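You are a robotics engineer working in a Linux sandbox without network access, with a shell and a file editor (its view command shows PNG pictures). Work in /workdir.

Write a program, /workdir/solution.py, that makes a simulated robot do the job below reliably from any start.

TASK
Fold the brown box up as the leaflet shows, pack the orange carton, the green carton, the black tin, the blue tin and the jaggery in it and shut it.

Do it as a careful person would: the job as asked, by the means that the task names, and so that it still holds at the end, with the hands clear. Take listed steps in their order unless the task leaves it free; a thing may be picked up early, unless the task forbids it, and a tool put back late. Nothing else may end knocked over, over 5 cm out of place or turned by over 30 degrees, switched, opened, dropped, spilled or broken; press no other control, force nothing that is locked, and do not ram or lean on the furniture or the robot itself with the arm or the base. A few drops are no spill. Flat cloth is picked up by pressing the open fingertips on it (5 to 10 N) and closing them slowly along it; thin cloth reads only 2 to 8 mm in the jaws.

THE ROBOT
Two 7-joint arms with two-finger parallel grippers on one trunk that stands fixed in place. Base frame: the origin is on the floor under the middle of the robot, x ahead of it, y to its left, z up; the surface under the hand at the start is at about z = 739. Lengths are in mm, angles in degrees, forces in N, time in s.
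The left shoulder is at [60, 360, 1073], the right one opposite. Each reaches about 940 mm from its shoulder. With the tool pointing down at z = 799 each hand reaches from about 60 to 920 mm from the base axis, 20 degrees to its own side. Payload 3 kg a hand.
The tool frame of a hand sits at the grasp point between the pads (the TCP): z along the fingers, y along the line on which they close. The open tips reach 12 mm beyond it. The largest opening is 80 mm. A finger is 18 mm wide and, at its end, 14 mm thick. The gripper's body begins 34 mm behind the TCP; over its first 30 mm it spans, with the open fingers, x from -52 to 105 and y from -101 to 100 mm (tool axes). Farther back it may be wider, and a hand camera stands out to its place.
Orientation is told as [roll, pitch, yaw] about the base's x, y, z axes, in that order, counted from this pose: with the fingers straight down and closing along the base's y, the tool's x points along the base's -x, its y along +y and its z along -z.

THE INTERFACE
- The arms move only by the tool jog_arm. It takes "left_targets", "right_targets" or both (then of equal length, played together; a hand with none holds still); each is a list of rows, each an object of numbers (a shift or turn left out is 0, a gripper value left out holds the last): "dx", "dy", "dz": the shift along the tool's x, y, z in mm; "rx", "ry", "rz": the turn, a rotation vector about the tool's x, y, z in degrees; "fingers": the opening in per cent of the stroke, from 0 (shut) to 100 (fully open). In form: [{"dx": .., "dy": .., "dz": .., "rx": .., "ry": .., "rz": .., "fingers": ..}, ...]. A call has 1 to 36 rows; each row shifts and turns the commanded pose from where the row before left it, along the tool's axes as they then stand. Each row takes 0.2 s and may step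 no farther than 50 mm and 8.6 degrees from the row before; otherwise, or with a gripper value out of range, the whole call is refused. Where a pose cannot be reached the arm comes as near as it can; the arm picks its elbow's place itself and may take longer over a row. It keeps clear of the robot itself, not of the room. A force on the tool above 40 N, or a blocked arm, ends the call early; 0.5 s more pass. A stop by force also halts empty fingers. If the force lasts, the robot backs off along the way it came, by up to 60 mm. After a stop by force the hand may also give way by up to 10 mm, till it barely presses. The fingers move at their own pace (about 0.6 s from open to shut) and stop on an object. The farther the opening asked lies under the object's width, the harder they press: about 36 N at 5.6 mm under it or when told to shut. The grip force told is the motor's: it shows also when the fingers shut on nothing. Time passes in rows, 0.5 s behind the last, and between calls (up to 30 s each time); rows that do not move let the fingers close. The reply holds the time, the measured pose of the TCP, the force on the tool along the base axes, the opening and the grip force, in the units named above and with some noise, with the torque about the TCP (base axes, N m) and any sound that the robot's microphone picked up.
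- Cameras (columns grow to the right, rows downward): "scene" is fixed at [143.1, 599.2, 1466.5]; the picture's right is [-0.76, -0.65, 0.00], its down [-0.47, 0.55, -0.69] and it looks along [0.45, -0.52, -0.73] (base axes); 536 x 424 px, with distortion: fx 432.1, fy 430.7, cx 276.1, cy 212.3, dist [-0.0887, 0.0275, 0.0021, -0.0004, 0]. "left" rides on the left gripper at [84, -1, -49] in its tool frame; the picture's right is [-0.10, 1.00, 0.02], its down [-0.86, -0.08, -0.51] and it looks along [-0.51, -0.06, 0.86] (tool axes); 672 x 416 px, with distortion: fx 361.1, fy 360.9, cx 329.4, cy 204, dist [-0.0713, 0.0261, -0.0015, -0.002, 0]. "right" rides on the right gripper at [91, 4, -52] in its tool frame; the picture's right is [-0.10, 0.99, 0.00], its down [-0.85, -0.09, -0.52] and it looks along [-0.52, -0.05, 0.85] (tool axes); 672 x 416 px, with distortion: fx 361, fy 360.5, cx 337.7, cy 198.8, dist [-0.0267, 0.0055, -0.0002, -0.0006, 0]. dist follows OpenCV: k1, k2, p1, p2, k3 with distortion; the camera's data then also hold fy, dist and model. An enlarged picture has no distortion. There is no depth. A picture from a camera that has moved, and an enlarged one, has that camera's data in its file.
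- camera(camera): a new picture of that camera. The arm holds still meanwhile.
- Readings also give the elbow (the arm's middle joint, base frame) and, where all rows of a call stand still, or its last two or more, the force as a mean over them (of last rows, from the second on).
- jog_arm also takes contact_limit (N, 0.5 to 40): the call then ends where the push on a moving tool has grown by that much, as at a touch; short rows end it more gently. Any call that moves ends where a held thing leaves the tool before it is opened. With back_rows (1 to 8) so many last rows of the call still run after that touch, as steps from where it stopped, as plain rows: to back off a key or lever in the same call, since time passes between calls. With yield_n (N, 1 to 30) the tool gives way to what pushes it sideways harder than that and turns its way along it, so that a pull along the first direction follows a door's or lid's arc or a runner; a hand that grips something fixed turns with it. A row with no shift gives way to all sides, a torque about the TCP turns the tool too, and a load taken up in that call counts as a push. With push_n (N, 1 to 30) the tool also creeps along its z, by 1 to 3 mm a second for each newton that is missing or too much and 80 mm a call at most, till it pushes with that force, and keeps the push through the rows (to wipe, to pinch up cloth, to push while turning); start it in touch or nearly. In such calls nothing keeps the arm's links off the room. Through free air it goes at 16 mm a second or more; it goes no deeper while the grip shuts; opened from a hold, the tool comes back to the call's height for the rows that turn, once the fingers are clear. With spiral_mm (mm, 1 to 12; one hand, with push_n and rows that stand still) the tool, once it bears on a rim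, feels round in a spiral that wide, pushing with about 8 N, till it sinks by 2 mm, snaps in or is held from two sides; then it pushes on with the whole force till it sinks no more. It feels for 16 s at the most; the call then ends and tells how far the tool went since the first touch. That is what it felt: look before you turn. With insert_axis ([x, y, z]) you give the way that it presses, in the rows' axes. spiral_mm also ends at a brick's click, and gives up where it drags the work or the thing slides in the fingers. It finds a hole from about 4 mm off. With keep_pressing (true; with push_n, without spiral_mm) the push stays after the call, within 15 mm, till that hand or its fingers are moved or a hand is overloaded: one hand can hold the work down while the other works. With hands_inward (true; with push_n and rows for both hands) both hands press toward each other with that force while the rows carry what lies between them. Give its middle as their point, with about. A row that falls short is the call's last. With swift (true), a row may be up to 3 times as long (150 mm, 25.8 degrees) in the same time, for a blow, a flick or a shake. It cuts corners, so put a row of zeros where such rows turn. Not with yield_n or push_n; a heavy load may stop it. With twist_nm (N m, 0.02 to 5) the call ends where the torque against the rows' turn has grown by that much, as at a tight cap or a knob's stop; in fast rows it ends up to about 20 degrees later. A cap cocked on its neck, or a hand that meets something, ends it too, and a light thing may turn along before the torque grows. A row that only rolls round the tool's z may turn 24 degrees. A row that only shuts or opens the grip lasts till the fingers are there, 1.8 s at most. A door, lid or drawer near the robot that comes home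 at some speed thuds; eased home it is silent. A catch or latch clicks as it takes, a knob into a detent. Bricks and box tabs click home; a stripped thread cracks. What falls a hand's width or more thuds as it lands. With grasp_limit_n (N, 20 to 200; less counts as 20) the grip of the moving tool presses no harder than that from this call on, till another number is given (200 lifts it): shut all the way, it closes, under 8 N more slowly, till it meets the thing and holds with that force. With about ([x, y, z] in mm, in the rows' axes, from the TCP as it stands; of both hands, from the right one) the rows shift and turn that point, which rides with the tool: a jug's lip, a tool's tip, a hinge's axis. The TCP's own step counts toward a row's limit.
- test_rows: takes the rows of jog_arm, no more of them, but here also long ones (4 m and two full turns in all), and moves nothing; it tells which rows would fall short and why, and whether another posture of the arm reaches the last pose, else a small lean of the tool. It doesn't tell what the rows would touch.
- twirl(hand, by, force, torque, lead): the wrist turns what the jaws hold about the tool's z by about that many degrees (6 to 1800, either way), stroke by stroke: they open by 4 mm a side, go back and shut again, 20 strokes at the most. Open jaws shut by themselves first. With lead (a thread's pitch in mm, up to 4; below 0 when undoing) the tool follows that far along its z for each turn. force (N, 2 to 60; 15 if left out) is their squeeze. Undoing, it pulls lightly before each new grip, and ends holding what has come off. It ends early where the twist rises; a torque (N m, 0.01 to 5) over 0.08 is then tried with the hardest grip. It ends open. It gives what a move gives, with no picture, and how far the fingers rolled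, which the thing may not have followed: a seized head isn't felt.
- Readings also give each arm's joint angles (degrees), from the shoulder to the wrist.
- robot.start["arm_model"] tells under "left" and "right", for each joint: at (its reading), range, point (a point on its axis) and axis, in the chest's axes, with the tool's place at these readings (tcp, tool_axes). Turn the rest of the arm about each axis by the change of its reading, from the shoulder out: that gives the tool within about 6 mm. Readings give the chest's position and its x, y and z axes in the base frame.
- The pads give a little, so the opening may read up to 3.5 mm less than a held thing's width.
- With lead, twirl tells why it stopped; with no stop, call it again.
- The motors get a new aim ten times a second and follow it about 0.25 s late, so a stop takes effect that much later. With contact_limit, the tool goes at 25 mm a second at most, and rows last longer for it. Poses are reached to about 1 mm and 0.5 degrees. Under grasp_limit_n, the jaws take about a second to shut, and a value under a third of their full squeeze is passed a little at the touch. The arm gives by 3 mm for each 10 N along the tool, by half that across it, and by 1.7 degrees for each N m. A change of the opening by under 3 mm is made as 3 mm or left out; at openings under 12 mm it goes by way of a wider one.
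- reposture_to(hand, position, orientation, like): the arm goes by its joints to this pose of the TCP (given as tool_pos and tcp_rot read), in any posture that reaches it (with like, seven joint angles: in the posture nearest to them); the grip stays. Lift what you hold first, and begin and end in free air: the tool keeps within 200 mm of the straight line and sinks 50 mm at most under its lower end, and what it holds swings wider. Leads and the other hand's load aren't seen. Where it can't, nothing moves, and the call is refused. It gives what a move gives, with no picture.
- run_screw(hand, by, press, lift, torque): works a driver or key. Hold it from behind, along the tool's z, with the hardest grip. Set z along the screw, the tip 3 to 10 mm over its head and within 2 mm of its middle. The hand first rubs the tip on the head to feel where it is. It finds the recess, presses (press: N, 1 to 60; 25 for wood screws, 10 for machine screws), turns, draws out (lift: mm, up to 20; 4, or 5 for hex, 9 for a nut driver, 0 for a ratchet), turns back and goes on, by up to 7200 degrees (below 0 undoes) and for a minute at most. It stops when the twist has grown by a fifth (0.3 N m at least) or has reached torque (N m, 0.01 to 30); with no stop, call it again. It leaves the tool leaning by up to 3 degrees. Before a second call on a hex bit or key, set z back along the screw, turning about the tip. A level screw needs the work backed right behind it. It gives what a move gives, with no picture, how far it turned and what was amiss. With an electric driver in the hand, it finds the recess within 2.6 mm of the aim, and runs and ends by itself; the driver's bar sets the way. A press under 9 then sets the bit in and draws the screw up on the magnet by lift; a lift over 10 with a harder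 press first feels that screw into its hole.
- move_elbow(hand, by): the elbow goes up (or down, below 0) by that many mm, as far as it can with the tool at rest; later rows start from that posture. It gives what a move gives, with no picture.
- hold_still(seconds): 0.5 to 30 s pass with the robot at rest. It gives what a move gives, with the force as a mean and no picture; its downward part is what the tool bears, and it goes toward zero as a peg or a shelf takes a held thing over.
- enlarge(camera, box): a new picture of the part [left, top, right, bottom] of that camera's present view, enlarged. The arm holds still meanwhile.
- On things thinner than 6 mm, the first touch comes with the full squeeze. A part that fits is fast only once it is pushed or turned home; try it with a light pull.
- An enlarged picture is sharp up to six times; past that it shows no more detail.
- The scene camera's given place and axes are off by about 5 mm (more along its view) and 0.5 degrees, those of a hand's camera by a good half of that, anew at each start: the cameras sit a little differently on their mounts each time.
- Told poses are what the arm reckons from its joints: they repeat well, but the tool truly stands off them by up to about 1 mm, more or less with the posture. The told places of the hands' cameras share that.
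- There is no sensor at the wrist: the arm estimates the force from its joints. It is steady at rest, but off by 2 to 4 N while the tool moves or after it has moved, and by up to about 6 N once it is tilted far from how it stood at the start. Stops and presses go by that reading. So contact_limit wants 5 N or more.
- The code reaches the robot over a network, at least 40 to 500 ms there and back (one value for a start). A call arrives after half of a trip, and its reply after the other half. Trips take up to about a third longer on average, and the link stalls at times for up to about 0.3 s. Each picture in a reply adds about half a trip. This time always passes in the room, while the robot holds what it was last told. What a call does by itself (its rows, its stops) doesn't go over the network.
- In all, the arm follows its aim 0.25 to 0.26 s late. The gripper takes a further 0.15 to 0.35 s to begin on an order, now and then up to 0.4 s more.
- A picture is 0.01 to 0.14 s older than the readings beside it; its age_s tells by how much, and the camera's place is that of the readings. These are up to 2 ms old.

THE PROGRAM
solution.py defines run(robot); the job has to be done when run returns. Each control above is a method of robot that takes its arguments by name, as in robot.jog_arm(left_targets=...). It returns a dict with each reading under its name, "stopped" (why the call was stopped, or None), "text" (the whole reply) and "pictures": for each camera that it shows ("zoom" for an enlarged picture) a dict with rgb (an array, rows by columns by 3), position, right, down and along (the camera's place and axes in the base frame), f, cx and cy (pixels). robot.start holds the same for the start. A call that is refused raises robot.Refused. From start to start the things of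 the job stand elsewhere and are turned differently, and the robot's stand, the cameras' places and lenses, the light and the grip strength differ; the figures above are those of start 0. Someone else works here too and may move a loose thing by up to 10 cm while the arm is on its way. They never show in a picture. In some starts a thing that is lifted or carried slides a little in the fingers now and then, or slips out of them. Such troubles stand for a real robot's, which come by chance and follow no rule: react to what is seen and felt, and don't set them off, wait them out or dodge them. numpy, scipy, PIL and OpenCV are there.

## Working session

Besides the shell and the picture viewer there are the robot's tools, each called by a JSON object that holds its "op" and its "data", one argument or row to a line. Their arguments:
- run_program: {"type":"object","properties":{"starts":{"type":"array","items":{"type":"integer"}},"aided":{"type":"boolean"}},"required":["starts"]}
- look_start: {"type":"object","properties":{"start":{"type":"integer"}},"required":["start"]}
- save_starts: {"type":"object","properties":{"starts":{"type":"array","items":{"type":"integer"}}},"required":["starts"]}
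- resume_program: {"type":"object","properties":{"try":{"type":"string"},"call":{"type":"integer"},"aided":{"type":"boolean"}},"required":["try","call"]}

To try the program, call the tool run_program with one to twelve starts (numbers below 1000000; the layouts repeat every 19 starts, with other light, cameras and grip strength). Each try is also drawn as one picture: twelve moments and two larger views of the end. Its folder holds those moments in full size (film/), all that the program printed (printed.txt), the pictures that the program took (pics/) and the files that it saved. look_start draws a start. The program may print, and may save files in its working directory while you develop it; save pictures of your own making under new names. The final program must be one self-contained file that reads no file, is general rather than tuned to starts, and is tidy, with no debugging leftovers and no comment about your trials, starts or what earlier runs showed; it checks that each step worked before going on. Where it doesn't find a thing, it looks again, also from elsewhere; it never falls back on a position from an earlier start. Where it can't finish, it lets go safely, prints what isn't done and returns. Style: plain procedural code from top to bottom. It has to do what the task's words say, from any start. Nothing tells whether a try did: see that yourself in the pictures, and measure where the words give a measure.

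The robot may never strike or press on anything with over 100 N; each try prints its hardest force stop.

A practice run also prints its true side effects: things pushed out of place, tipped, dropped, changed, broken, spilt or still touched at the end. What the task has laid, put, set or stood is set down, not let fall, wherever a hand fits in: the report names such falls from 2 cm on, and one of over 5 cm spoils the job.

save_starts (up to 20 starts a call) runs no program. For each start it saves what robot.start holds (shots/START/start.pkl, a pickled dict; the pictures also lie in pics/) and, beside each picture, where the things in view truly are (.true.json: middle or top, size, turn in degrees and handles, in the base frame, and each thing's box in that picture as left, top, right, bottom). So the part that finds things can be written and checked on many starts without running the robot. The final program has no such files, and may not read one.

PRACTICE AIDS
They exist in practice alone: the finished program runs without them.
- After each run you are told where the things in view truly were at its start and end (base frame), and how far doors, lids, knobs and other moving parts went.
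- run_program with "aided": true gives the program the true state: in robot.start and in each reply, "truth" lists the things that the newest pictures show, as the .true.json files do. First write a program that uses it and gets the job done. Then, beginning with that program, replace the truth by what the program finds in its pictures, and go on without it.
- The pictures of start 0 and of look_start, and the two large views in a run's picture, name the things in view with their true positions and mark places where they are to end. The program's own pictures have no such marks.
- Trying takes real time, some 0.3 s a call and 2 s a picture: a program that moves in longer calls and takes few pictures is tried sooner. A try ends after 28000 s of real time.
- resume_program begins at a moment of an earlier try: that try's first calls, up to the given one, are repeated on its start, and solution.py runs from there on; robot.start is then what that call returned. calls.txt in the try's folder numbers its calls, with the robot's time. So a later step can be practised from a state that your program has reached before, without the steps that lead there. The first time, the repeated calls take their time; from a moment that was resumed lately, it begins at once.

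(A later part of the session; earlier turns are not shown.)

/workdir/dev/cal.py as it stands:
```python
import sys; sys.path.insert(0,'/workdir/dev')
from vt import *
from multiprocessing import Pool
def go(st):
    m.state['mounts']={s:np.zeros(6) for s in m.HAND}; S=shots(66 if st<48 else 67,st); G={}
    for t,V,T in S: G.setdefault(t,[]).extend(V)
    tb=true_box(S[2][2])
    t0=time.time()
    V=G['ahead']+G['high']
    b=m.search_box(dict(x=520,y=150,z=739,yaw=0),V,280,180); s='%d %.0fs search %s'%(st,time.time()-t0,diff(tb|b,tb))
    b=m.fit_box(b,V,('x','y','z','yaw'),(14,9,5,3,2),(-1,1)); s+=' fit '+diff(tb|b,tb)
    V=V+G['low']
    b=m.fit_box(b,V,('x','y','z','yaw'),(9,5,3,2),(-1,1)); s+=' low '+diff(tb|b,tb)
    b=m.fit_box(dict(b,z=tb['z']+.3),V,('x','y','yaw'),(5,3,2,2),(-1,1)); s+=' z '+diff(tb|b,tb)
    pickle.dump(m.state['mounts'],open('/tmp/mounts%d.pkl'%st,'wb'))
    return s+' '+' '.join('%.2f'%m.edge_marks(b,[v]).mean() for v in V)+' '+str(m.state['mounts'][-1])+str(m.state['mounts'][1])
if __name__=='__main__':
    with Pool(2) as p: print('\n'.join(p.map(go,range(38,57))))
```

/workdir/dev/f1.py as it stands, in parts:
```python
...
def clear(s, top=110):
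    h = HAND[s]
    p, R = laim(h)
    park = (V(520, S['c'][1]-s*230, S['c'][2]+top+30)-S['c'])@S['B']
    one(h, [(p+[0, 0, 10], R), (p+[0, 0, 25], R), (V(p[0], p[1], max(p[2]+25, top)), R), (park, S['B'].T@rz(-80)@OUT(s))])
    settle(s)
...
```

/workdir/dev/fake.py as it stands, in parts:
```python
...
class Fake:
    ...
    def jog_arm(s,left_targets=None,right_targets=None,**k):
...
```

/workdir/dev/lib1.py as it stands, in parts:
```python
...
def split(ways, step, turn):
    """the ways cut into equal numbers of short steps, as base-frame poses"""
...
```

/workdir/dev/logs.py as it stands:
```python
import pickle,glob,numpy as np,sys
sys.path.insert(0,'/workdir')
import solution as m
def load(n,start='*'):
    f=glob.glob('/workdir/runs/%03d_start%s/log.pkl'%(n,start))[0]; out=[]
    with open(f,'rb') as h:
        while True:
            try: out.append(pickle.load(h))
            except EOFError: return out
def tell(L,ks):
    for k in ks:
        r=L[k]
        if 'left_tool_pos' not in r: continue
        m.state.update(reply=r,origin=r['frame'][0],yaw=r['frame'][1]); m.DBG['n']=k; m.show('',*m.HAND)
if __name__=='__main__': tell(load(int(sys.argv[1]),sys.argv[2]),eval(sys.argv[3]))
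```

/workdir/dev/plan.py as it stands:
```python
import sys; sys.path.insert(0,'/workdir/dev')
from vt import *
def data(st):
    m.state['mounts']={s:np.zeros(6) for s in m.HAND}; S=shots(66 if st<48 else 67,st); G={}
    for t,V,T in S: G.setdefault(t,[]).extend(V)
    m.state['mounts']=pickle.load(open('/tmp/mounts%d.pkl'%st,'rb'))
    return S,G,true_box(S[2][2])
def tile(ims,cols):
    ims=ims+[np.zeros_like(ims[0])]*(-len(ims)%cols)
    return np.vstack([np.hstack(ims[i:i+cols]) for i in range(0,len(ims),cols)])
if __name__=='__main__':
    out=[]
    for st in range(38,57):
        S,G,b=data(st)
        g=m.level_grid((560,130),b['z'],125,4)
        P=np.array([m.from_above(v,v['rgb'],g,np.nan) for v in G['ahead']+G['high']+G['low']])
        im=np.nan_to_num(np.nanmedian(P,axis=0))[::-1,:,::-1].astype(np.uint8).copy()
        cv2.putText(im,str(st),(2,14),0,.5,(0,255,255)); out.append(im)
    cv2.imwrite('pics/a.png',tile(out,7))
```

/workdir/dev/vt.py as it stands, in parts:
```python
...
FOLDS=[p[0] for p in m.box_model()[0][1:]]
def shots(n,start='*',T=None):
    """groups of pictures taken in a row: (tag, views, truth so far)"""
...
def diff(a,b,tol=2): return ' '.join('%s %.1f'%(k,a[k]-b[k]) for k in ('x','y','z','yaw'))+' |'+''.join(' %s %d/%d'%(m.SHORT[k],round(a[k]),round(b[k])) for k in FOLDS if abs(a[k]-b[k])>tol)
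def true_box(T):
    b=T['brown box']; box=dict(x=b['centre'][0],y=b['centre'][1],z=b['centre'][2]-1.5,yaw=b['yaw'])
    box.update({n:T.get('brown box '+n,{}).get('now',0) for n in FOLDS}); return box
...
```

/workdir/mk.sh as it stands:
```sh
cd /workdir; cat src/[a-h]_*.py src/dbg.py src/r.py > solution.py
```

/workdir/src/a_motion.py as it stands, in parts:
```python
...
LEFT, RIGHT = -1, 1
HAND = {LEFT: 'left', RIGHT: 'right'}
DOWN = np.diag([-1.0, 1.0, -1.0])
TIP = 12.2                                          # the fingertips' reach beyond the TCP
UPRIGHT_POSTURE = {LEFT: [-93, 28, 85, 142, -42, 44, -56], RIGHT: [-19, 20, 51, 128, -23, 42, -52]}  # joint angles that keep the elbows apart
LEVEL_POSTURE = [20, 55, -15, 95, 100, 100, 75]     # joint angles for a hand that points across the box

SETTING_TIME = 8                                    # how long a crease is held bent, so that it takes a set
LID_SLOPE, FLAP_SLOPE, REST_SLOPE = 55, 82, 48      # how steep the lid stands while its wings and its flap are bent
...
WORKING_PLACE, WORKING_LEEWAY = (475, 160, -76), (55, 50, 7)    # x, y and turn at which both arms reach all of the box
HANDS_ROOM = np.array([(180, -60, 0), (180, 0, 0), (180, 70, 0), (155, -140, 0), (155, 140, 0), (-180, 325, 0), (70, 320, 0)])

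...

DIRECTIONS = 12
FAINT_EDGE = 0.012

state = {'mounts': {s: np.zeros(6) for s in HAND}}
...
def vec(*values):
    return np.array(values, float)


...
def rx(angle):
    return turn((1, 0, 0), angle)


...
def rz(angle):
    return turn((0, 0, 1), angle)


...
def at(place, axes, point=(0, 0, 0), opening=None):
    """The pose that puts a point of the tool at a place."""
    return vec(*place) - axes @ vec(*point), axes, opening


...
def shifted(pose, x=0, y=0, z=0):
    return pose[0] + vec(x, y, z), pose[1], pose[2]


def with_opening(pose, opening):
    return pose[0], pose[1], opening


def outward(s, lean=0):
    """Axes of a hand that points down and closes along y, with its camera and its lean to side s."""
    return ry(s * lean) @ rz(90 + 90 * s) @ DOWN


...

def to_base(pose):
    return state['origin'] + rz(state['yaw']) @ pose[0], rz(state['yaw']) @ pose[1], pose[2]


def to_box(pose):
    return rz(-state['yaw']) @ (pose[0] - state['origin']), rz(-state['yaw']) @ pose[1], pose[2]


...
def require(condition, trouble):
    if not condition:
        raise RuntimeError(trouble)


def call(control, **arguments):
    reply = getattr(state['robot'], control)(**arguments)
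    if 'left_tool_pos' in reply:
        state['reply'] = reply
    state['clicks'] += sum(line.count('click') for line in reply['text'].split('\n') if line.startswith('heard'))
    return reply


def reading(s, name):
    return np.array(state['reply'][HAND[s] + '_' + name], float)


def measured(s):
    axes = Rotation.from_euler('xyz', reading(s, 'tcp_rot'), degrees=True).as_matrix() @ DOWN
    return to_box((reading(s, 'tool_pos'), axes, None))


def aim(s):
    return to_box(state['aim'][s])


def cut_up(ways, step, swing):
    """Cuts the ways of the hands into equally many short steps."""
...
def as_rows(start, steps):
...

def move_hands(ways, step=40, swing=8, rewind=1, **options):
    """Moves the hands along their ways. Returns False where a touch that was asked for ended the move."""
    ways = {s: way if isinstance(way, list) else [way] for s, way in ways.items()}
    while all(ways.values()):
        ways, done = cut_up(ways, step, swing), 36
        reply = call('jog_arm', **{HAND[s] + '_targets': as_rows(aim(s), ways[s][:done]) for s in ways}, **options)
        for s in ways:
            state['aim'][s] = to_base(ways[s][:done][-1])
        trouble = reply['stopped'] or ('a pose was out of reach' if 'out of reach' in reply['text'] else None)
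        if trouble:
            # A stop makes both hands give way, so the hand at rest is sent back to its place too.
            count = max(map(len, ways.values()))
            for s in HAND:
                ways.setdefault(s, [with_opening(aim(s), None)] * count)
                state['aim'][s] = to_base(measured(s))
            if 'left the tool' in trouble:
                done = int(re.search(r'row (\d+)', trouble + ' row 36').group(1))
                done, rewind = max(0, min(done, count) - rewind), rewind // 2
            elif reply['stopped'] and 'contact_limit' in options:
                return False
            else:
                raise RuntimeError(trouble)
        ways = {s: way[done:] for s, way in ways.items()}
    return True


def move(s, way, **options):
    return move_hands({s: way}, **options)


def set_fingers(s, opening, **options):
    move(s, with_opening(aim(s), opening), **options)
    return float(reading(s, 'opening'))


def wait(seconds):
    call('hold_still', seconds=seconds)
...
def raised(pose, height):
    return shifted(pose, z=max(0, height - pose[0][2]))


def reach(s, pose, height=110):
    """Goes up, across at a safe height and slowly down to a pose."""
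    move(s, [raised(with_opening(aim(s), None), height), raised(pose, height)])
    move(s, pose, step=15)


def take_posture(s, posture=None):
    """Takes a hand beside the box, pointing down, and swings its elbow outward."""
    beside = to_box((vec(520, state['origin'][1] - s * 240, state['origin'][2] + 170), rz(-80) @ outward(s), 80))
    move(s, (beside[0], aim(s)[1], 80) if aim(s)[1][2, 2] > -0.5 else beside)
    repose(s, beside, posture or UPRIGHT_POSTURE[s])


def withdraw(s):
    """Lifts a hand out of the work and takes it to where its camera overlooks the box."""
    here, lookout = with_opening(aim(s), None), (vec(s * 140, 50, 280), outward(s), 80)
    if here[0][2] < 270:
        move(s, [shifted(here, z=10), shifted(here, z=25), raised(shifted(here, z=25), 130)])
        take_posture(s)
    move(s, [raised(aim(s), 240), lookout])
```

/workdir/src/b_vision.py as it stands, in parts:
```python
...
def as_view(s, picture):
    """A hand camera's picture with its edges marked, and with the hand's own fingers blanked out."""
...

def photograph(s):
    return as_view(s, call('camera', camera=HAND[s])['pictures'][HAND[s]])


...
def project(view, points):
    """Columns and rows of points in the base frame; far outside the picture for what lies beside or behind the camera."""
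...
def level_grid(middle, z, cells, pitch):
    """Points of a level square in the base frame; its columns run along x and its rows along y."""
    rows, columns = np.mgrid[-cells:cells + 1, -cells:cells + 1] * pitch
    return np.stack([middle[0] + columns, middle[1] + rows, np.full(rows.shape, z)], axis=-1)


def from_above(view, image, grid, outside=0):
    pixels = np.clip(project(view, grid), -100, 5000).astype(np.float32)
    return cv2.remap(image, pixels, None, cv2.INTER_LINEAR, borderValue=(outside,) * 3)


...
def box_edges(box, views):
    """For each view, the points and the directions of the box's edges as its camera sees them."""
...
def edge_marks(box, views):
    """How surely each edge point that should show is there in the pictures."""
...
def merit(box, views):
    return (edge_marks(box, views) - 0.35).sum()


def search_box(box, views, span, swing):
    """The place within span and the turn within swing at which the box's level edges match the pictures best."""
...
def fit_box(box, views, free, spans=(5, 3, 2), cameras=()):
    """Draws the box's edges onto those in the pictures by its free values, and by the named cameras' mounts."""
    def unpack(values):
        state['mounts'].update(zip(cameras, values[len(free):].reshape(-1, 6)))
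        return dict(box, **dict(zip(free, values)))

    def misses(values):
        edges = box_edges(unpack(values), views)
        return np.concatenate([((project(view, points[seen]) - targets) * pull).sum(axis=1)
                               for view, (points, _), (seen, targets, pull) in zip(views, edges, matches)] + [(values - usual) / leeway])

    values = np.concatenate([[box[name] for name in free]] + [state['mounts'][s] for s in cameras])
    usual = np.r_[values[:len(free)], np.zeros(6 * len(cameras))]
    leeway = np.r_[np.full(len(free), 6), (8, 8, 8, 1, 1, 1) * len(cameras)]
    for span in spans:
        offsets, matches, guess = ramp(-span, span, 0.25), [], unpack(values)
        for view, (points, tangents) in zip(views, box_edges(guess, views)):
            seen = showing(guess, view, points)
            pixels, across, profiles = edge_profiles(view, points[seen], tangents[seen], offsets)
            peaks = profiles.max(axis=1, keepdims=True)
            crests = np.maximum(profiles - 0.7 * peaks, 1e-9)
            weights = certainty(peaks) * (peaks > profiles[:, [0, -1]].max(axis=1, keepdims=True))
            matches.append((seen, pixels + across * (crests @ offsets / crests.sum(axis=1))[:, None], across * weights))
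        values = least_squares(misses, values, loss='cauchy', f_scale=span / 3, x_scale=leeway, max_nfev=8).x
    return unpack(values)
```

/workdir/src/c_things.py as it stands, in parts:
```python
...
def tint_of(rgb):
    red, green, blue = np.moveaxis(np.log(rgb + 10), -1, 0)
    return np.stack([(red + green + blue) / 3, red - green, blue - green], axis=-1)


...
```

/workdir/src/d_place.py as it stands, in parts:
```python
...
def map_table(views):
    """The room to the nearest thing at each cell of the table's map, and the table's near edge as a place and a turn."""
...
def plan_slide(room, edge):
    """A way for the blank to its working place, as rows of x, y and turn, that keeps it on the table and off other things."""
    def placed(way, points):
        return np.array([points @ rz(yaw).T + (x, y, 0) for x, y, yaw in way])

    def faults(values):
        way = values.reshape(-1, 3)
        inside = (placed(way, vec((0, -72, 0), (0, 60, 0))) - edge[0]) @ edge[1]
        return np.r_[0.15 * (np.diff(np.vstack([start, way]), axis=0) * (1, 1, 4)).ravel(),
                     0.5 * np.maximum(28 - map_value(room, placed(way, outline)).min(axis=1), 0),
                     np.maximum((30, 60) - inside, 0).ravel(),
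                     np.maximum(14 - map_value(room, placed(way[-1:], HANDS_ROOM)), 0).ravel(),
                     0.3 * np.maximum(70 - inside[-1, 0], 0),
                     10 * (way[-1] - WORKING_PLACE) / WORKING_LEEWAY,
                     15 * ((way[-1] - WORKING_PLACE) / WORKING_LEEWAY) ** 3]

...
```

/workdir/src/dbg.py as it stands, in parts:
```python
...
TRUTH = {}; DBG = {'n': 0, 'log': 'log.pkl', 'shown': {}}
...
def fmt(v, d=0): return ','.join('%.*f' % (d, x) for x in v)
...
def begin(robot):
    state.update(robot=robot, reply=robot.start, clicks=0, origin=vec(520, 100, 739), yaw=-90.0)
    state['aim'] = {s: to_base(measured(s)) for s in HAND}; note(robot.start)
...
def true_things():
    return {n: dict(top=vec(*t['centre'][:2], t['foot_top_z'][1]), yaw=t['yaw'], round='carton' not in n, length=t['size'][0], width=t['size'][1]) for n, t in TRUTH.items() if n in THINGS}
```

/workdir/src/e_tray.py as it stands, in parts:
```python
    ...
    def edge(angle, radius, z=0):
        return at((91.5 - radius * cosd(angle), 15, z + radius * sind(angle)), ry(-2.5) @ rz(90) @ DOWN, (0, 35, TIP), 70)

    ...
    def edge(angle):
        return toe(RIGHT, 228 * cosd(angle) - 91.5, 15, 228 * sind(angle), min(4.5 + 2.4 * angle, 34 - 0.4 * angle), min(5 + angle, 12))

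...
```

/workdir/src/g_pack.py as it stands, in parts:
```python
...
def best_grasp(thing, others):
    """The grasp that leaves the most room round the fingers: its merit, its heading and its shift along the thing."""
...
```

```bash
cd /workdir && export OMP_NUM_THREADS=1 && ls shots | tr '\n' ' '; ls shots/0 shots/0/pics; cat > dev/room.py <<'EOF'
import sys; sys.path.insert(0,'/workdir/dev')
from logs import *
import itertools
for st in range(38,57):
    L=load(66 if st<48 else 67,st); T={}
    for r in L:
        for t in r.get('truth') or []: T.setdefault(t['name'],t)
    m.TRUTH.clear(); m.TRUTH.update(T); th=m.true_things(); out=[]
    for last in (('jaggery',),('jaggery','blue tin','black tin')):
        best=max((min(m.best_grasp(th[n],[th[k] for k in o[i+1:]])[0] for i,n in enumerate(o)),o) for o in itertools.permutations(th) if o[-1] in last); out.append(round(best[0],1))
    print(st,out,' '.join('%s %.0f,%.0f %s'%(n[:3],*t['top'][:2],m.fmt(T[n]['size'])) for n,t in sorted(th.items())))
EOF
python dev/room.py; python - <<'EOF'
import json,glob
for st in (0,19,1,20):
    for f in glob.glob('/workdir/shots/%d/pics/*scene.true.json'%st):
        T=json.load(open(f)); T=T if isinstance(T,list) else T.get('things',T)
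        print(st,[(t['name'][:3],[round(x) for x in t['centre'][:2]],[round(x) for x in t['size']]) for t in sorted(T,key=lambda t:t['name']) if 'box' not in t['name'] and 'goal' not in t['name']])
EOF
```

```text
0 1 10 11 12 13 14 15 16 17 18 19 2 20 21 22 23 24 25 26 27 28 29 3 30 31 32 33 34 35 36 37 4 5 6 7 8 9 shots/0:
pics
start.pkl

shots/0/pics:
000_left.json
000_left.png
000_left.true.json
000_right.json
000_right.png
000_right.true.json
000_scene.json
000_scene.png
000_scene.true.json
38 [7.6, 7.6] bla 674,-228 41,40,19 blu 581,-179 41,40,19 gre 654,-326 66,40,19 jag 655,-110 53,52,21 ora 556,-305 66,40,19
39 [7.6, 7.6] bla 635,-75 44,43,19 blu 648,-207 44,43,19 gre 588,-197 74,44,20 jag 737,-114 50,49,20 ora 575,-97 74,44,20
40 [7.6, 7.6] bla 509,-203 42,41,19 blu 471,-303 42,41,19 gre 572,-313 75,45,19 jag 417,-244 56,54,21 ora 603,-233 75,45,19
41 [7.6, 7.6] bla 530,-296 42,41,21 blu 548,-412 42,41,21 gre 417,-345 67,40,19 jag 622,-304 53,51,20 ora 476,-433 67,40,19
42 [7.7, 7.7] bla 559,-141 42,41,19 blu 492,-206 42,41,19 gre 633,-197 72,43,21 jag 485,-113 56,54,20 ora 561,-263 72,43,21
43 [7.8, 7.8] bla 492,-72 47,46,20 blu 605,-114 47,46,20 gre 488,5 68,41,21 jag 570,-170 55,54,20 ora 591,-13 68,41,21
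44 [7.6, 7.6] bla 744,-213 45,44,20 blu 638,-166 45,44,20 gre 682,-98 71,42,21 jag 634,-265 55,53,19 ora 783,-147 71,42,21
45 [7.6, 7.6] bla 608,-76 41,40,19 blu 563,-151 41,40,19 gre 502,-117 66,40,20 jag 640,-197 55,53,21 ora 540,-14 66,40,20
46 [7.9, 7.9] bla 625,-191 42,41,20 blu 614,-111 42,41,20 gre 544,-178 75,45,20 jag 682,-146 50,49,20 ora 533,-94 75,45,20
47 [7.7, 7.7] bla 635,-76 45,44,20 blu 574,-144 45,44,20 gre 691,-114 73,44,19 jag 549,-17 55,53,20 ora 645,-177 73,44,19
48 [7.8, 7.8] bla 642,-322 42,41,19 blu 526,-291 42,41,19 gre 650,-212 67,40,20 jag 550,-375 52,50,19 ora 565,-157 67,40,20
49 [7.7, 7.7] bla 508,-160 42,41,20 blu 465,-234 42,41,20 gre 564,-244 75,45,19 jag 438,-156 49,48,21 ora 510,-311 75,45,19
50 [7.9, 7.9] bla 678,-39 42,40,20 blu 657,-132 42,40,20 gre 553,-86 68,41,20 jag 750,-61 53,52,22 ora 575,-14 68,41,20
51 [7.6, 7.6] bla 813,-123 45,44,21 blu 703,-188 45,44,21 gre 713,-264 73,44,21 jag 738,-74 52,50,22 ora 835,-233 73,44,21
52 [7.7, 7.7] bla 655,-53 45,44,21 blu 621,-155 45,44,21 gre 694,-167 71,43,21 jag 575,-45 55,54,21 ora 761,-77 71,43,21
53 [7.9, 7.9] bla 561,-275 41,40,19 blu 493,-362 41,40,19 gre 418,-323 73,44,20 jag 605,-362 54,53,19 ora 462,-252 73,44,20
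54 [7.7, 7.7] bla 598,-153 41,40,20 blu 646,-273 41,40,20 gre 721,-153 67,40,20 jag 525,-240 55,54,21 ora 744,-231 67,40,20
55 [7.6, 7.6] bla 533,-90 43,42,21 blu 625,-89 43,42,21 gre 539,-198 69,41,20 jag 556,-31 51,50,22 ora 617,-193 69,41,20
56 [7.8, 7.8] bla 569,-93 41,40,21 blu 659,-104 41,40,21 gre 560,-35 72,43,19 jag 595,-201 53,52,19 ora 666,-11 72,43,19
0 [('bla', [674, -228], [41, 40, 19]), ('blu', [581, -179], [41, 40, 19]), ('gre', [654, -326], [66, 40, 19]), ('jag', [655, -110], [53, 52, 21]), ('ora', [556, -305], [66, 40, 19])]Traceback (most recent call last):
  File "<stdin>", line 5, in <module>
KeyError: 'size'
```

```bash
cd /workdir && cat > src/r.py <<'EOF'
def run(robot):
    begin(robot)
    def go(*dx):
        r = robot.jog_arm(right_targets=[dict(dx=-d) for d in dx]); print(dx, r['right_tool_pos'], r['right_tcp_rot'], r['stopped'], [l[-130:] for l in r['text'].split('\n') if 'reach' in l])
    go(0)
    go(*[45]*6)
    go(45, 45, 45, -45, -45, -45)
    go(45, 45, 45)
    go(0)
    go(-45, -45, -45)
EOF
sh mk.sh
```

```text
(no output)
```

{"op": "run_program", "data": {
  "starts": [0],
  "aided": true
}}

```text
start 0: the program ran to its end; ended at 8 s after 6 calls; force stops 0; side effects: none; picture: runs/068_start0/film.png
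truly, at the start (base frame, mm): brown box middle [442.0, 171.0, 740.0], turned -88.0 degrees; orange carton middle [556.0, -305.0, 756.0], turned 149.0 degrees; brown box inside top [444.0, 171.0, 742.0], turned -88.0 degrees; green carton middle [654.0, -326.0, 756.0], turned 97.0 degrees; black tin middle [674.0, -228.0, 757.0], turned -113.0 degrees; blue tin middle [581.0, -179.0, 757.0], turned -148.0 degrees; jaggery middle [655.0, -110.0, 758.0], turned 79.0 degrees; brown box back wall middle [546.0, 174.0, 740.0], turned to -0.0 degrees (shut 90.0, open 0.0); brown box lid middle [645.0, 177.0, 740.0], turned to 0.0 degrees (shut 90.0, open 0.0); brown box right back ear middle [550.0, 58.0, 740.0], turned to 0.0 degrees (shut 90.0, open 0.0); brown box right lid wing middle [652.0, 71.0, 740.0], turned to 0.0 degrees (shut 90.0, open 0.0); brown box left back ear middle [542.0, 290.0, 740.0], turned to 0.0 degrees (shut 90.0, open 0.0); brown box left lid wing middle [645.0, 283.0, 740.0], turned to 0.0 degrees (shut 90.0, open 0.0); brown box right side middle [446.0, 54.0, 740.0], turned to -0.0 degrees (shut 90.0, open 0.0); brown box lid flap middle [740.0, 180.0, 740.0], turned to 0.0 degrees (shut 90.0, open 0.0); brown box left side middle [438.0, 287.0, 740.0], turned to -0.0 degrees (shut 90.0, open 0.0)
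truly, at the end (base frame, mm): brown box middle [442.0, 171.0, 740.0], turned -88.0 degrees; orange carton middle [556.0, -305.0, 756.0], turned 149.0 degrees; brown box inside top [444.0, 171.0, 742.0], turned -88.0 degrees; green carton middle [654.0, -326.0, 756.0], turned 97.0 degrees; black tin middle [674.0, -228.0, 757.0], turned -113.0 degrees; blue tin middle [581.0, -179.0, 757.0], turned -148.0 degrees; jaggery middle [655.0, -110.0, 758.0], turned 79.0 degrees; brown box back wall middle [546.0, 174.0, 740.0], turned to -0.0 degrees (shut 90.0, open 0.0); brown box lid middle [645.0, 177.0, 740.0], turned to 0.0 degrees (shut 90.0, open 0.0); brown box right back ear middle [550.0, 58.0, 740.0], turned to 0.0 degrees (shut 90.0, open 0.0); brown box right lid wing middle [652.0, 71.0, 740.0], turned to 0.0 degrees (shut 90.0, open 0.0); brown box left back ear middle [542.0, 290.0, 740.0], turned to 0.0 degrees (shut 90.0, open 0.0); brown box right side middle [446.0, 54.0, 740.0], turned to -0.0 degrees (shut 90.0, open 0.0); brown box left lid wing middle [645.0, 283.0, 740.0], turned to 0.0 degrees (shut 90.0, open 0.0); brown box lid flap middle [740.0, 180.0, 740.0], turned to 0.0 degrees (shut 90.0, open 0.0); brown box left side middle [438.0, 287.0, 740.0], turned to -0.0 degrees (shut 90.0, open 0.0)
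truly, parts that move: brown box back wall turns from 90 (shut) to 0 (open) degrees: -0 at the start, -0 to -0 on the way, -0 at the end; brown box lid turns from 90 (shut) to 0 (open) degrees: 0 at the start, 0 to 0 on the way, 0 at the end; brown box right back ear turns from 90 (shut) to 0 (open) degrees: 0 at the start, 0 to 0 on the way, 0 at the end; brown box right lid wing turns from 90 (shut) to 0 (open) degrees: 0 at the start, 0 to 0 on the way, 0 at the end; brown box left back ear turns from 90 (shut) to 0 (open) degrees: 0 at the start, 0 to 0 on the way, 0 at the end; brown box left lid wing turns from 90 (shut) to 0 (open) degrees: 0 at the start, 0 to 0 on the way, 0 at the end; brown box right side turns from 90 (shut) to 0 (open) degrees: -0 at the start, -0 to -0 on the way, -0 at the end; brown box lid flap turns from 90 (shut) to 0 (open) degrees: 0 at the start, 0 to 0 on the way, 0 at the end
(0,) [540.9, -377.9, 1037.5] [0.0, 0.0, 0.0] None []
(45, 45, 45, 45, 45, 45) [810.7, -377.1, 1038.3] [0.0, 0.1, 0.0] None []
(45, 45, 45, -45, -45, -45) [845.9, -377.5, 1037.8] [0.0, 0.0, 0.0] None ['right hand out of reach, approached as far as the arm can: row 1 (row 1: the arm is stretched; short by 10.0 mm and 0.0 degrees)']
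(45, 45, 45) [846.1, -377.5, 1037.5] [0.0, 0.0, 0.0] None ['right hand out of reach, approached as far as the arm can: row 1 (row 1: the arm is stretched; short by 45.0 mm and 0.0 degrees)']
(0,) [846.1, -377.5, 1037.6] [0.0, 0.0, 0.0] None []
(-45, -45, -45) [710.8, -378.1, 1038.2] [0.0, -0.3, 0.0] None []
```

```bash
cd /workdir && export OMP_NUM_THREADS=1 && sed -i 's/HANDS_ROOM = np.array(\[(180, -60, 0), (180, 0, 0), (180, 70, 0)/HANDS_ROOM = np.array([(168, -60, 0), (168, 0, 0), (168, 70, 0)/' src/a_motion.py && python - <<'EOF'
import re
p='/workdir/src/d_place.py'; t=open(p).read()
t=t.replace("""        inside = (placed(way, vec((0, -72, 0), (0, 60, 0))) - edge[0]) @ edge[1]
""","""        inside = (placed(way, vec((0, -72, 0), (0, 60, 0))) - edge[0]) @ edge[1]
        stretch = {s: np.linalg.norm(way[-1, :2] - shoulder(s)) for s in HAND}
        off = (way[-1] - WORKING_PLACE + (0, 0, np.interp(stretch[RIGHT], (670, 750), (0, 8)))) / WORKING_LEEWAY
""")
t=t.replace("""                     0.3 * np.maximum(70 - inside[-1, 0], 0),
                     10 * (way[-1] - WORKING_PLACE) / WORKING_LEEWAY,
                     15 * ((way[-1] - WORKING_PLACE) / WORKING_LEEWAY) ** 3]""","""                     0.3 * max(70 - inside[-1, 0], 0), 0.6 * max(425 - stretch[LEFT], 0), 0.5 * max(stretch[RIGHT] - 700, 0),
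                     10 * off, 15 * off ** 3]""")
open(p,'w').write(t)
p='/workdir/src/a_motion.py'; t=open(p).read()
t=t.replace('''def to_base(pose):''','''def shoulder(s):
    return vec(60, -360 * s)


def to_base(pose):''')
open(p,'w').write(t)
EOF
sh mk.sh; python dev/plan2.py 2>&1 | grep goal
```

```text
38 0.5 0.1 goal [473.2 160.5 -76.2] clear 70 end 85 hands 64 edge 144
39 0.6 0.2 goal [479.3 161.  -75.9] clear 27 end 69 hands 50 edge 145
40 0.6 0.1 goal [478.1 158.  -74.8] clear 92 end 94 hands 115 edge 137
41 0.6 0.5 goal [468.  157.  -76.7] clear 27 end 27 hands 25 edge 190
42 0.6 0.3 goal [467.  172.2 -73.4] clear 24 end 25 hands 22 edge 173
43 0.4 0.3 goal [448.6 216.2 -76.3] clear 19 end 19 hands 1 edge 173
44 0.6 0.1 goal [481.1 160.9 -75.3] clear 31 end 70 hands 68 edge 191
45 0.6 0.2 goal [512.9 202.  -85.9] clear 24 end 26 hands 4 edge 85
46 0.7 0.2 goal [499.2 159.7 -76.6] clear 27 end 46 hands 24 edge 130
47 0.5 0.4 goal [432.8 194.1 -76.5] clear 19 end 19 hands 6 edge 175
48 0.5 0.3 goal [443.9 157.4 -75.3] clear 22 end 22 hands 19 edge 211
49 0.5 0.1 goal [473.4 158.6 -76.1] clear 27 end 32 hands 27 edge 196
50 0.4 0.2 goal [449.1 198.7 -74.9] clear 22 end 22 hands 10 edge 179
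51 0.6 0.2 goal [529.9 171.6 -77.6] clear 80 end 107 hands 83 edge 91
52 0.5 0.3 goal [451.8 190.4 -74.6] clear 25 end 25 hands 12 edge 156
53 0.5 0.1 goal [471.8 156.  -76.4] clear 28 end 29 hands 26 edge 197
54 0.5 0.1 goal [477.3 157.8 -76.1] clear 40 end 68 hands 65 edge 174
55 0.6 0.4 goal [530.7 206.9 -83.5] clear 27 end 30 hands 5 edge 78
56 0.5 0.5 goal [444.4 188.8 -72.2] clear 19 end 19 hands 10 edge 180
```

View /workdir/pics/a.png

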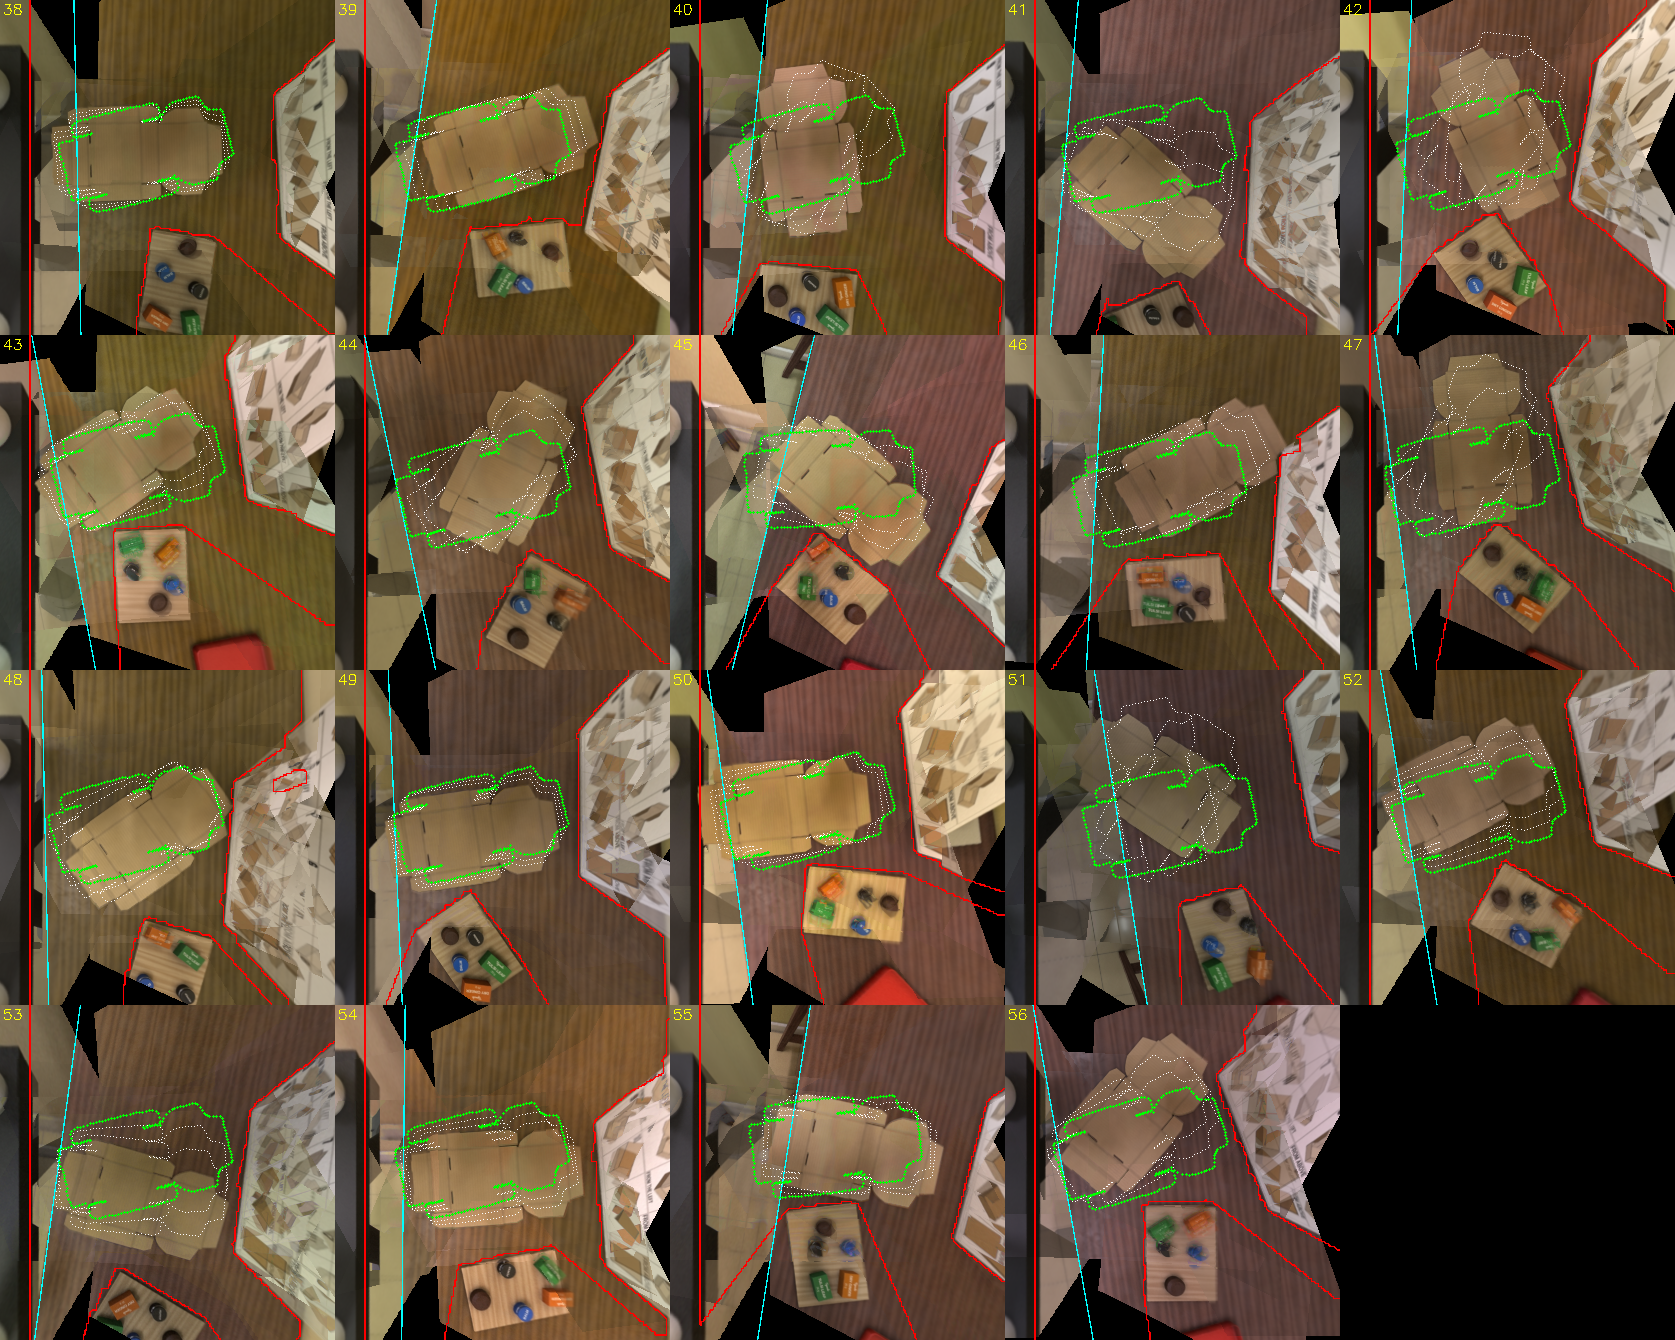

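```bash
cd /workdir && cp -r src src_old && python - <<'EOF'
p='/workdir/src/a_motion.py'; t=open(p).read()
i=t.index('def move_hands'); j=t.index('def move(s, way')
t=t[:i]+'''def move_hands(ways, step=40, swing=8, rewind=1, **options):
    """Moves the hands along their ways. Returns False where a touch that was asked for, or a lost load, ended the move.

    Where card slips from between the fingers, the hands take up their ways again rewind steps earlier.
    """
    ways = {s: way if isinstance(way, list) else [way] for s, way in ways.items()}
    for _ in range(30):
        ways = cut_up(ways, step, swing)
        count = max(map(len, ways.values()))
        reply = call('jog_arm', **{HAND[s] + '_targets': as_rows(aim(s), ways[s][:36]) for s in ways}, **options)
        short = re.findall(r'(\\w+) hand out of reach.*row (\\d+).*short by ([\\d.]+) mm and ([\\d.]+) deg', reply['text'])
        done = min(int(short[0][1]) if short else 36, count)
        for s in ways:
            state['aim'][s] = to_base(ways[s][done - 1])
        for hand, _, distance, angle in short:
            s = LEFT if hand == 'left' else RIGHT
            state['aim'][s] = to_base(measured(s))
            require(float(distance) < 15 and float(angle) < 8, 'a pose is out of reach')
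        if reply['stopped']:
            # A stop makes both hands give way, so the hand at rest is sent back to its place too.
            for s in HAND:
                ways.setdefault(s, [with_opening(aim(s), None)] * count)
                state['aim'][s] = to_base(measured(s))
            slipped = 'left the tool' in reply['stopped']
            require(slipped or 'contact_limit' in options, reply['stopped'])
            if rewind is None or not slipped:
                return False
            done = min(int(re.search(r'row (\\d+)', reply['stopped'] + ' row 36').group(1)), done)
            done, rewind = max(0, done - rewind), rewind // 2
        if done == count:
            return True
        ways = {s: way[done:] for s, way in ways.items()}
    raise RuntimeError('a move keeps being cut short')


'''+t[j:]
t=t.replace('''def withdraw(s):
    """Lifts a hand out of the work and takes it to where its camera overlooks the box."""
    here, lookout = with_opening(aim(s), None), (vec(s * 140, 50, 280), outward(s), 80)
    if here[0][2] < 270:
        move(s, [shifted(here, z=10), shifted(here, z=25), raised(shifted(here, z=25), 130)])
        take_posture(s)
    move(s, [raised(aim(s), 240), lookout])
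''','''def withdraw(s):
    """Lifts a hand out of the work and takes it to where its camera overlooks the box."""
    here = with_opening(aim(s), None)
    if here[0][2] < 270:
        move(s, [shifted(here, z=10), shifted(here, z=25), raised(shifted(here, z=25), 130)])
        take_posture(s)
        move(s, [raised(aim(s), 240), (LOOKOUTS[0] * (s, 1, 1), outward(s), 80)])
''')
t=t.replace("""SETTING_TIME = 8 ""","""LOOKOUTS = np.array([(140, 50, 280), (190, 20, 380), (150, 90, 330)])   # where the hands stand to look at the box

SETTING_TIME = 8 """).replace("across the box\n\nLOOKOUTS","across the box\nLOOKOUTS")
t=t.replace("DIRECTIONS = 12\n","PLACE = ('x', 'y', 'yaw')\nDIRECTIONS = 12\n")
open(p,'w').write(t)

p='/workdir/src/b_vision.py'; t=open(p).read()
t=t.replace('''def photograph(s):
    return as_view(s, call('camera', camera=HAND[s])['pictures'][HAND[s]])
''','''def look_from(poses, **options):
    move_hands(poses, **options)
    return [as_view(s, call('camera', camera=HAND[s])['pictures'][HAND[s]]) for s in poses]
''')
open(p,'w').write(t)

p='/workdir/src/d_place.py'; t=open(p).read()
t='''# ---------------------------------------------------------------- finding the box

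def adopt(box):
    state.update(box=box, origin=vec(box['x'], box['y'], box['z']), yaw=(box['yaw'] + 240) % 360 - 240)


def post(x, y, height, heading):
    """A hand that points down with shut fingers, at a place of the base frame and a height over the table."""
    return to_box((vec(x, y, state['origin'][2] + height), rz(heading) @ DOWN, 0))


def look_at_blank(height=250):
    x, y = np.clip(to_base((vec(0, 60, 0), DOWN, None))[0][:2], (470, 100), (600, 240))
    return look_from({s: post(x, y - 165 * s, height, 90 * s) for s in HAND})


def touch_blank():
    """The table's height, by a touch on the blank's floor."""
    x, y, _ = to_base((vec(0, 50, 0), DOWN, None))[0]
    move(RIGHT, post(450, -250, 300, 0))
    reach(LEFT, post(x, y, 30, -90))
    require(not move(LEFT, post(x, y, -5, -90), step=3, contact_limit=7), 'the blank is not under the hand')
    height = reading(LEFT, 'tool_pos')[2] - TIP - 3.3
    move(LEFT, post(x, y, 150, -90))
    return height


def find_blank():
    """Finds the flat blank, and from its known shape the table's height and how the cameras sit."""
    for shift in (0, 50, -40):
        state['mounts'] = {s: np.zeros(6) for s in HAND}
        views = look_from({s: post(430 + shift, 175 - 155 * s, 310, 0) for s in HAND})
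        views += look_from({s: post(520 + shift, 110 - 240 * s, 450, 90 * s) for s in HAND})
        box = fit_box(search_box(state['box'], views, 280, 180), views, PLACE + ('z',), (14, 9, 5, 3, 2), HAND)
        if edge_marks(box, views).mean() > 0.7:
            adopt(box)
            views += look_at_blank()
            adopt(fit_box(box, views, PLACE + ('z',), (9, 5, 3, 2), HAND))
            if min(edge_marks(state['box'], [view]).mean() for view in views) > 0.6:
                adopt(fit_box(dict(state['box'], z=touch_blank()), views, PLACE, (5, 3, 2, 2), HAND))
                floor = level_grid(state['origin'], state['origin'][2], 12, 5)
                state['card'] = np.nanmedian([tint_of(from_above(view, view['rgb'], floor, np.nan))
                                              for view in views if view['hand'] == RIGHT], axis=(0, 1, 2))
                return views
    raise RuntimeError('the flat box is not to be found')


def read_box(guesses, views, panels):
    """The box as the pictures show it, starting from some guesses. The named panels may stand at any angle."""
    def best(boxes):
        return max(boxes, key=lambda box: merit(box, views))

    def refined(box):
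        box = fit_box(box, views, PLACE, (14, 9, 5))
        for name in panels:
            box = best(dict(box, **{name: angle}) for angle in [box.get(name, 0), *range(-45, 135, 3)])
        return fit_box(box, views, [name for name in box if name != 'z'], (9, 5, 3, 2))

    box = best(map(refined, guesses))
    if edge_marks(box, views).mean() < 0.85:
        box = best([box] + [refined(search_box(guess, views, 120, 40)) for guess in guesses])
    return box


def survey(expected):
    """Takes the hands clear and sees where the box lies and how its panels stand."""
    for s in (RIGHT, LEFT):
        withdraw(s)
    for lookout in LOOKOUTS:
        views = look_from({s: (lookout * (s, 1, 1), outward(s), 80) for s in HAND})
        box = read_box([dict(state['box'], **expected), state['box']], views, expected)
        if edge_marks(box, views).mean() > 0.7:
            return adopt(box)
    raise RuntimeError('the box is not to be made out')


'''+t+'''def drag_blank(way):
    """Sets two fingertips into the slots of the floor and draws the blank along a way, as far as the wrist turns."""
    side = 1 if state['yaw'] < -5 else -1
    way = [(x, y, yaw) for x, y, yaw in way if side > 0 or yaw > -28]
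    place, axes, opening = at((0, -72.35, -0.5), rx(-30 * side) @ rz(90 * side) @ DOWN, (-9, 0, TIP), 72)
    move(RIGHT, post(450, -250, 300, 60))
    reach(LEFT, (place + (0, 0, 12), axes, opening))
    move(LEFT, (place, axes, opening), step=3)
    move(LEFT, [to_box((vec(x, y, state['origin'][2]) + rz(yaw) @ place, rz(yaw) @ axes, opening)) for x, y, yaw in way], step=10, swing=3)
    move(LEFT, [shifted(aim(LEFT), z=10), shifted(aim(LEFT), z=130)])
    return dict(state['box'], **dict(zip(PLACE, way[-1])))


def lay_out_blank():
    """Finds the blank and slides it to where both hands reach all of it."""
    table = map_table(find_blank())
    for attempt in range(6):
        way = plan_slide(*table)
        if np.abs((way[-1] - (*state['origin'][:2], state['yaw'])) * (1, 1, 3)).max() < 8 + 3 * attempt:
            return survey({})
        guesses = [state['box'], drag_blank(way)]
        adopt(guesses[1])
        views = look_at_blank()
        box = read_box(guesses, views, ())
        if edge_marks(box, views).mean() > 0.7:
            adopt(box)
        else:
            find_blank()
    raise RuntimeError('the blank does not slide')


'''
open(p,'w').write(t)
EOF
cat > dev/sv.py <<'EOF'
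import sys; sys.path.insert(0,'/workdir/dev')
from vt import *
m.state['mounts']={s:np.zeros(6) for s in m.HAND}
S=[x for x in shots(60,16) if len(x[1])==2]; T=S[-1][2]
print([x[0] for x in S])
b=true_box(S[1][2]); m.fit_box(b,S[1][1],('x','y','yaw'),(14,9,5,3,2),(-1,1)); print(m.state['mounts'])
z=b['z']
for tag,V,T in S[1:]:
    tb=dict(true_box(T),z=z); exp={k:round(tb[k]/5)*5+3 for k in FOLDS if abs(tb[k]-b.get(k,0))>6}
    t0=time.time(); b=m.read_box([dict(b,**exp),b],V,exp); print(tag,'%.1fs %.2f'%(time.time()-t0,m.edge_marks(b,V).mean()),diff(b,tb))
EOF
sh mk.sh; OMP_NUM_THREADS=1 python dev/sv.py
```

```text
[None, 'flat', 'cr', 'cl', 'side', 'side', 'fe', 'fe', 'cf', 'front', 'rbe', 'lbe']
{-1: array([ 5.8, -3.2, -0.1,  0.1, -0.1,  0.1]), 1: array([-0.3, -5.1,  1.1, -0.2,  0.5, -0.1])}
flat 0.4s 0.95 x -1.6 y -0.6 z 0.0 yaw 0.2 |
cr 0.7s 0.95 x -1.9 y -0.5 z 0.0 yaw -0.2 |
cl 0.7s 0.95 x -2.2 y -0.1 z 0.0 yaw -0.1 |
side 1.1s 0.92 x -2.3 y -0.5 z 0.0 yaw -0.0 |
side 1.0s 0.88 x -1.4 y -0.7 z 0.0 yaw -0.0 |
fe 0.9s 0.88 x -0.9 y -0.4 z 0.0 yaw -0.2 |
fe 0.7s 0.89 x -1.2 y 0.2 z 0.0 yaw -0.3 | IW 2/0
cf 1.0s 0.87 x -1.4 y -0.5 z 0.0 yaw -0.2 | IW 5/0 RFE 95/90
front 1.4s 0.86 x -1.1 y -0.1 z 0.0 yaw -0.1 | IW 124/98 LFE 96/90 RFE 94/90
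rbe 1.2s 0.87 x -1.4 y -0.3 z 0.0 yaw -0.2 | WT 84/81 IW 81/98 LFE 252/90 RFE 94/90
lbe 1.2s 0.86 x -1.4 y -0.1 z 0.0 yaw -0.2 | WT 85/81 IW 80/98 LFE -488/90 RFE 94/90
```

```bash
cd /workdir && python - <<'EOF'
p='/workdir/src/b_vision.py'; t=open(p).read()
t=t.replace('''        edges = box_edges(unpack(values), views)
        return np.concatenate([((project(view, points[seen]) - targets) * pull).sum(axis=1)
                               for view, (points, _), (seen, targets, pull) in zip(views, edges, matches)] + [(values - usual) / leeway])
''','''        edges = box_edges(unpack(values), views)
        gaps = np.concatenate([((project(view, points[seen]) - targets) * pull).sum(axis=1)
                               for view, (points, _), (seen, targets, pull) in zip(views, edges, matches)])
        return np.r_[span / 2 * np.arctan(2 * gaps / span), (values - usual) / leeway]
''').replace("least_squares(misses, values, loss='cauchy', f_scale=span / 3, x_scale=leeway, max_nfev=8)","least_squares(misses, values, x_scale=leeway, max_nfev=6)")
open(p,'w').write(t)
p='/workdir/src/d_place.py'; t=open(p).read()
t=t.replace('''            box = best(dict(box, **{name: angle}) for angle in [box.get(name, 0), *range(-45, 135, 3)])
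''','''            box[name] = max(range(-45, 135, 3), key=lambda angle: merit({**box, name: angle}, views) - 0.04 * abs(angle - box.get(name, 0)))
''')
open(p,'w').write(t)
EOF
sh mk.sh; export OMP_NUM_THREADS=1; python dev/sv.py; python dev/cal.py | sed 's/.*| z/z/' | cut -c1-70
```

```text
[None, 'flat', 'cr', 'cl', 'side', 'side', 'fe', 'fe', 'cf', 'front', 'rbe', 'lbe']
{-1: array([ 5. , -3.4, -0.3,  0.1, -0.1,  0.1]), 1: array([ 0.3, -4.8,  1.3, -0.2,  0.6, -0.1])}
flat 0.5s 0.95 x -2.3 y -0.6 z 0.0 yaw 0.3 |
cr 0.7s 0.95 x -2.6 y -0.3 z 0.0 yaw -0.1 |
cl 0.7s 0.95 x -2.9 y 0.0 z 0.0 yaw -0.0 |
side 1.1s 0.92 x -3.0 y -0.4 z 0.0 yaw 0.0 |
side 1.1s 0.88 x -2.1 y -0.5 z 0.0 yaw 0.0 |
fe 0.9s 0.88 x -1.6 y -0.3 z 0.0 yaw -0.2 |
fe 0.7s 0.89 x -1.8 y 0.4 z 0.0 yaw -0.2 | IW 2/0
cf 1.0s 0.87 x -2.1 y -0.3 z 0.0 yaw -0.1 | IW 5/0 RFE 95/90
front 1.3s 0.87 x -1.8 y 0.0 z 0.0 yaw -0.1 | WT 95/81 IW 103/98 LFE 96/90 RFE 94/90
rbe 0.8s 0.86 x -2.1 y -0.2 z 0.0 yaw -0.1 | WT 99/81 IW 106/98 LFE 96/90 RFE 93/90
lbe 0.9s 0.86 x -2.3 y -0.2 z 0.0 yaw -0.1 | WT 98/81 IW 106/98 LFE 96/90 RFE 93/90
z x 0.0 y 0.2 z 0.3 yaw -0.2 | 0.99 0.98 0.95 0.93 0.97 0.93 [ 3.1 -2.
z x -0.7 y -0.4 z 0.3 yaw -0.2 | 0.99 0.98 0.99 0.97 0.99 0.98 [ 4.4 -
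z x -0.8 y 0.2 z 0.3 yaw -0.4 | 0.99 0.99 0.97 0.98 0.97 0.98 [ 1.3 -5
z x -1.1 y -0.3 z 0.3 yaw -0.2 | 0.97 0.98 0.97 0.96 0.98 0.97 [ 4.6 -
z x 0.6 y 0.4 z 0.3 yaw 0.0 | 0.97 0.99 0.94 0.98 0.95 0.98 [-0.6 -5.6
z x -1.5 y -0.7 z 0.3 yaw 0.5 | 0.99 0.99 0.93 0.92 0.97 0.95 [-1.7  2
z x 0.2 y -0.9 z 0.3 yaw -0.3 | 0.99 0.98 0.98 0.96 0.97 0.97 [-0.9 -0
z x -0.3 y 1.0 z 0.3 yaw -0.2 | 0.97 0.97 0.97 0.94 0.98 0.93 [-1.2 -1
z x -1.5 y 0.2 z 0.3 yaw 0.1 | 0.99 0.96 0.98 0.95 0.98 0.97 [ 3.5 -1.
z x 0.9 y -0.2 z 0.3 yaw -0.2 | 0.98 0.96 0.96 0.95 0.97 0.96 [ 1.6 -2
z x -1.9 y -1.0 z 0.3 yaw -0.5 | 0.98 0.98 0.98 0.97 0.99 0.98 [ 5.1  
z x -1.9 y 0.3 z 0.3 yaw 0.5 | 0.98 0.98 0.91 0.93 0.98 0.96 [ 3.1 -2.
z x -2.0 y 0.1 z 0.3 yaw -0.3 | 0.98 0.98 0.96 0.95 0.97 0.97 [ 4.3 -1
z x 0.6 y -0.9 z 0.3 yaw 0.2 | 0.97 0.99 0.97 0.94 0.93 0.90 [-5.8 -0.
z x -0.6 y -0.9 z 0.3 yaw 0.4 | 0.98 0.98 0.92 0.89 0.96 0.92 [ 2.8  1
z x -0.2 y -0.8 z 0.3 yaw -0.1 | 0.97 0.98 0.96 0.96 0.97 0.97 [-0.4  
z x 0.0 y -0.3 z 0.3 yaw 0.1 | 0.99 0.98 0.98 0.96 0.98 0.98 [ 2.8 -0.
z x 0.6 y 0.4 z 0.3 yaw -0.2 | 0.97 0.95 0.96 0.90 0.93 0.94 [ 2.1 -1.
z x -1.5 y 0.2 z 0.3 yaw 0.1 | 0.98 0.99 0.96 0.97 0.97 0.98 [-0.7 -1.
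```

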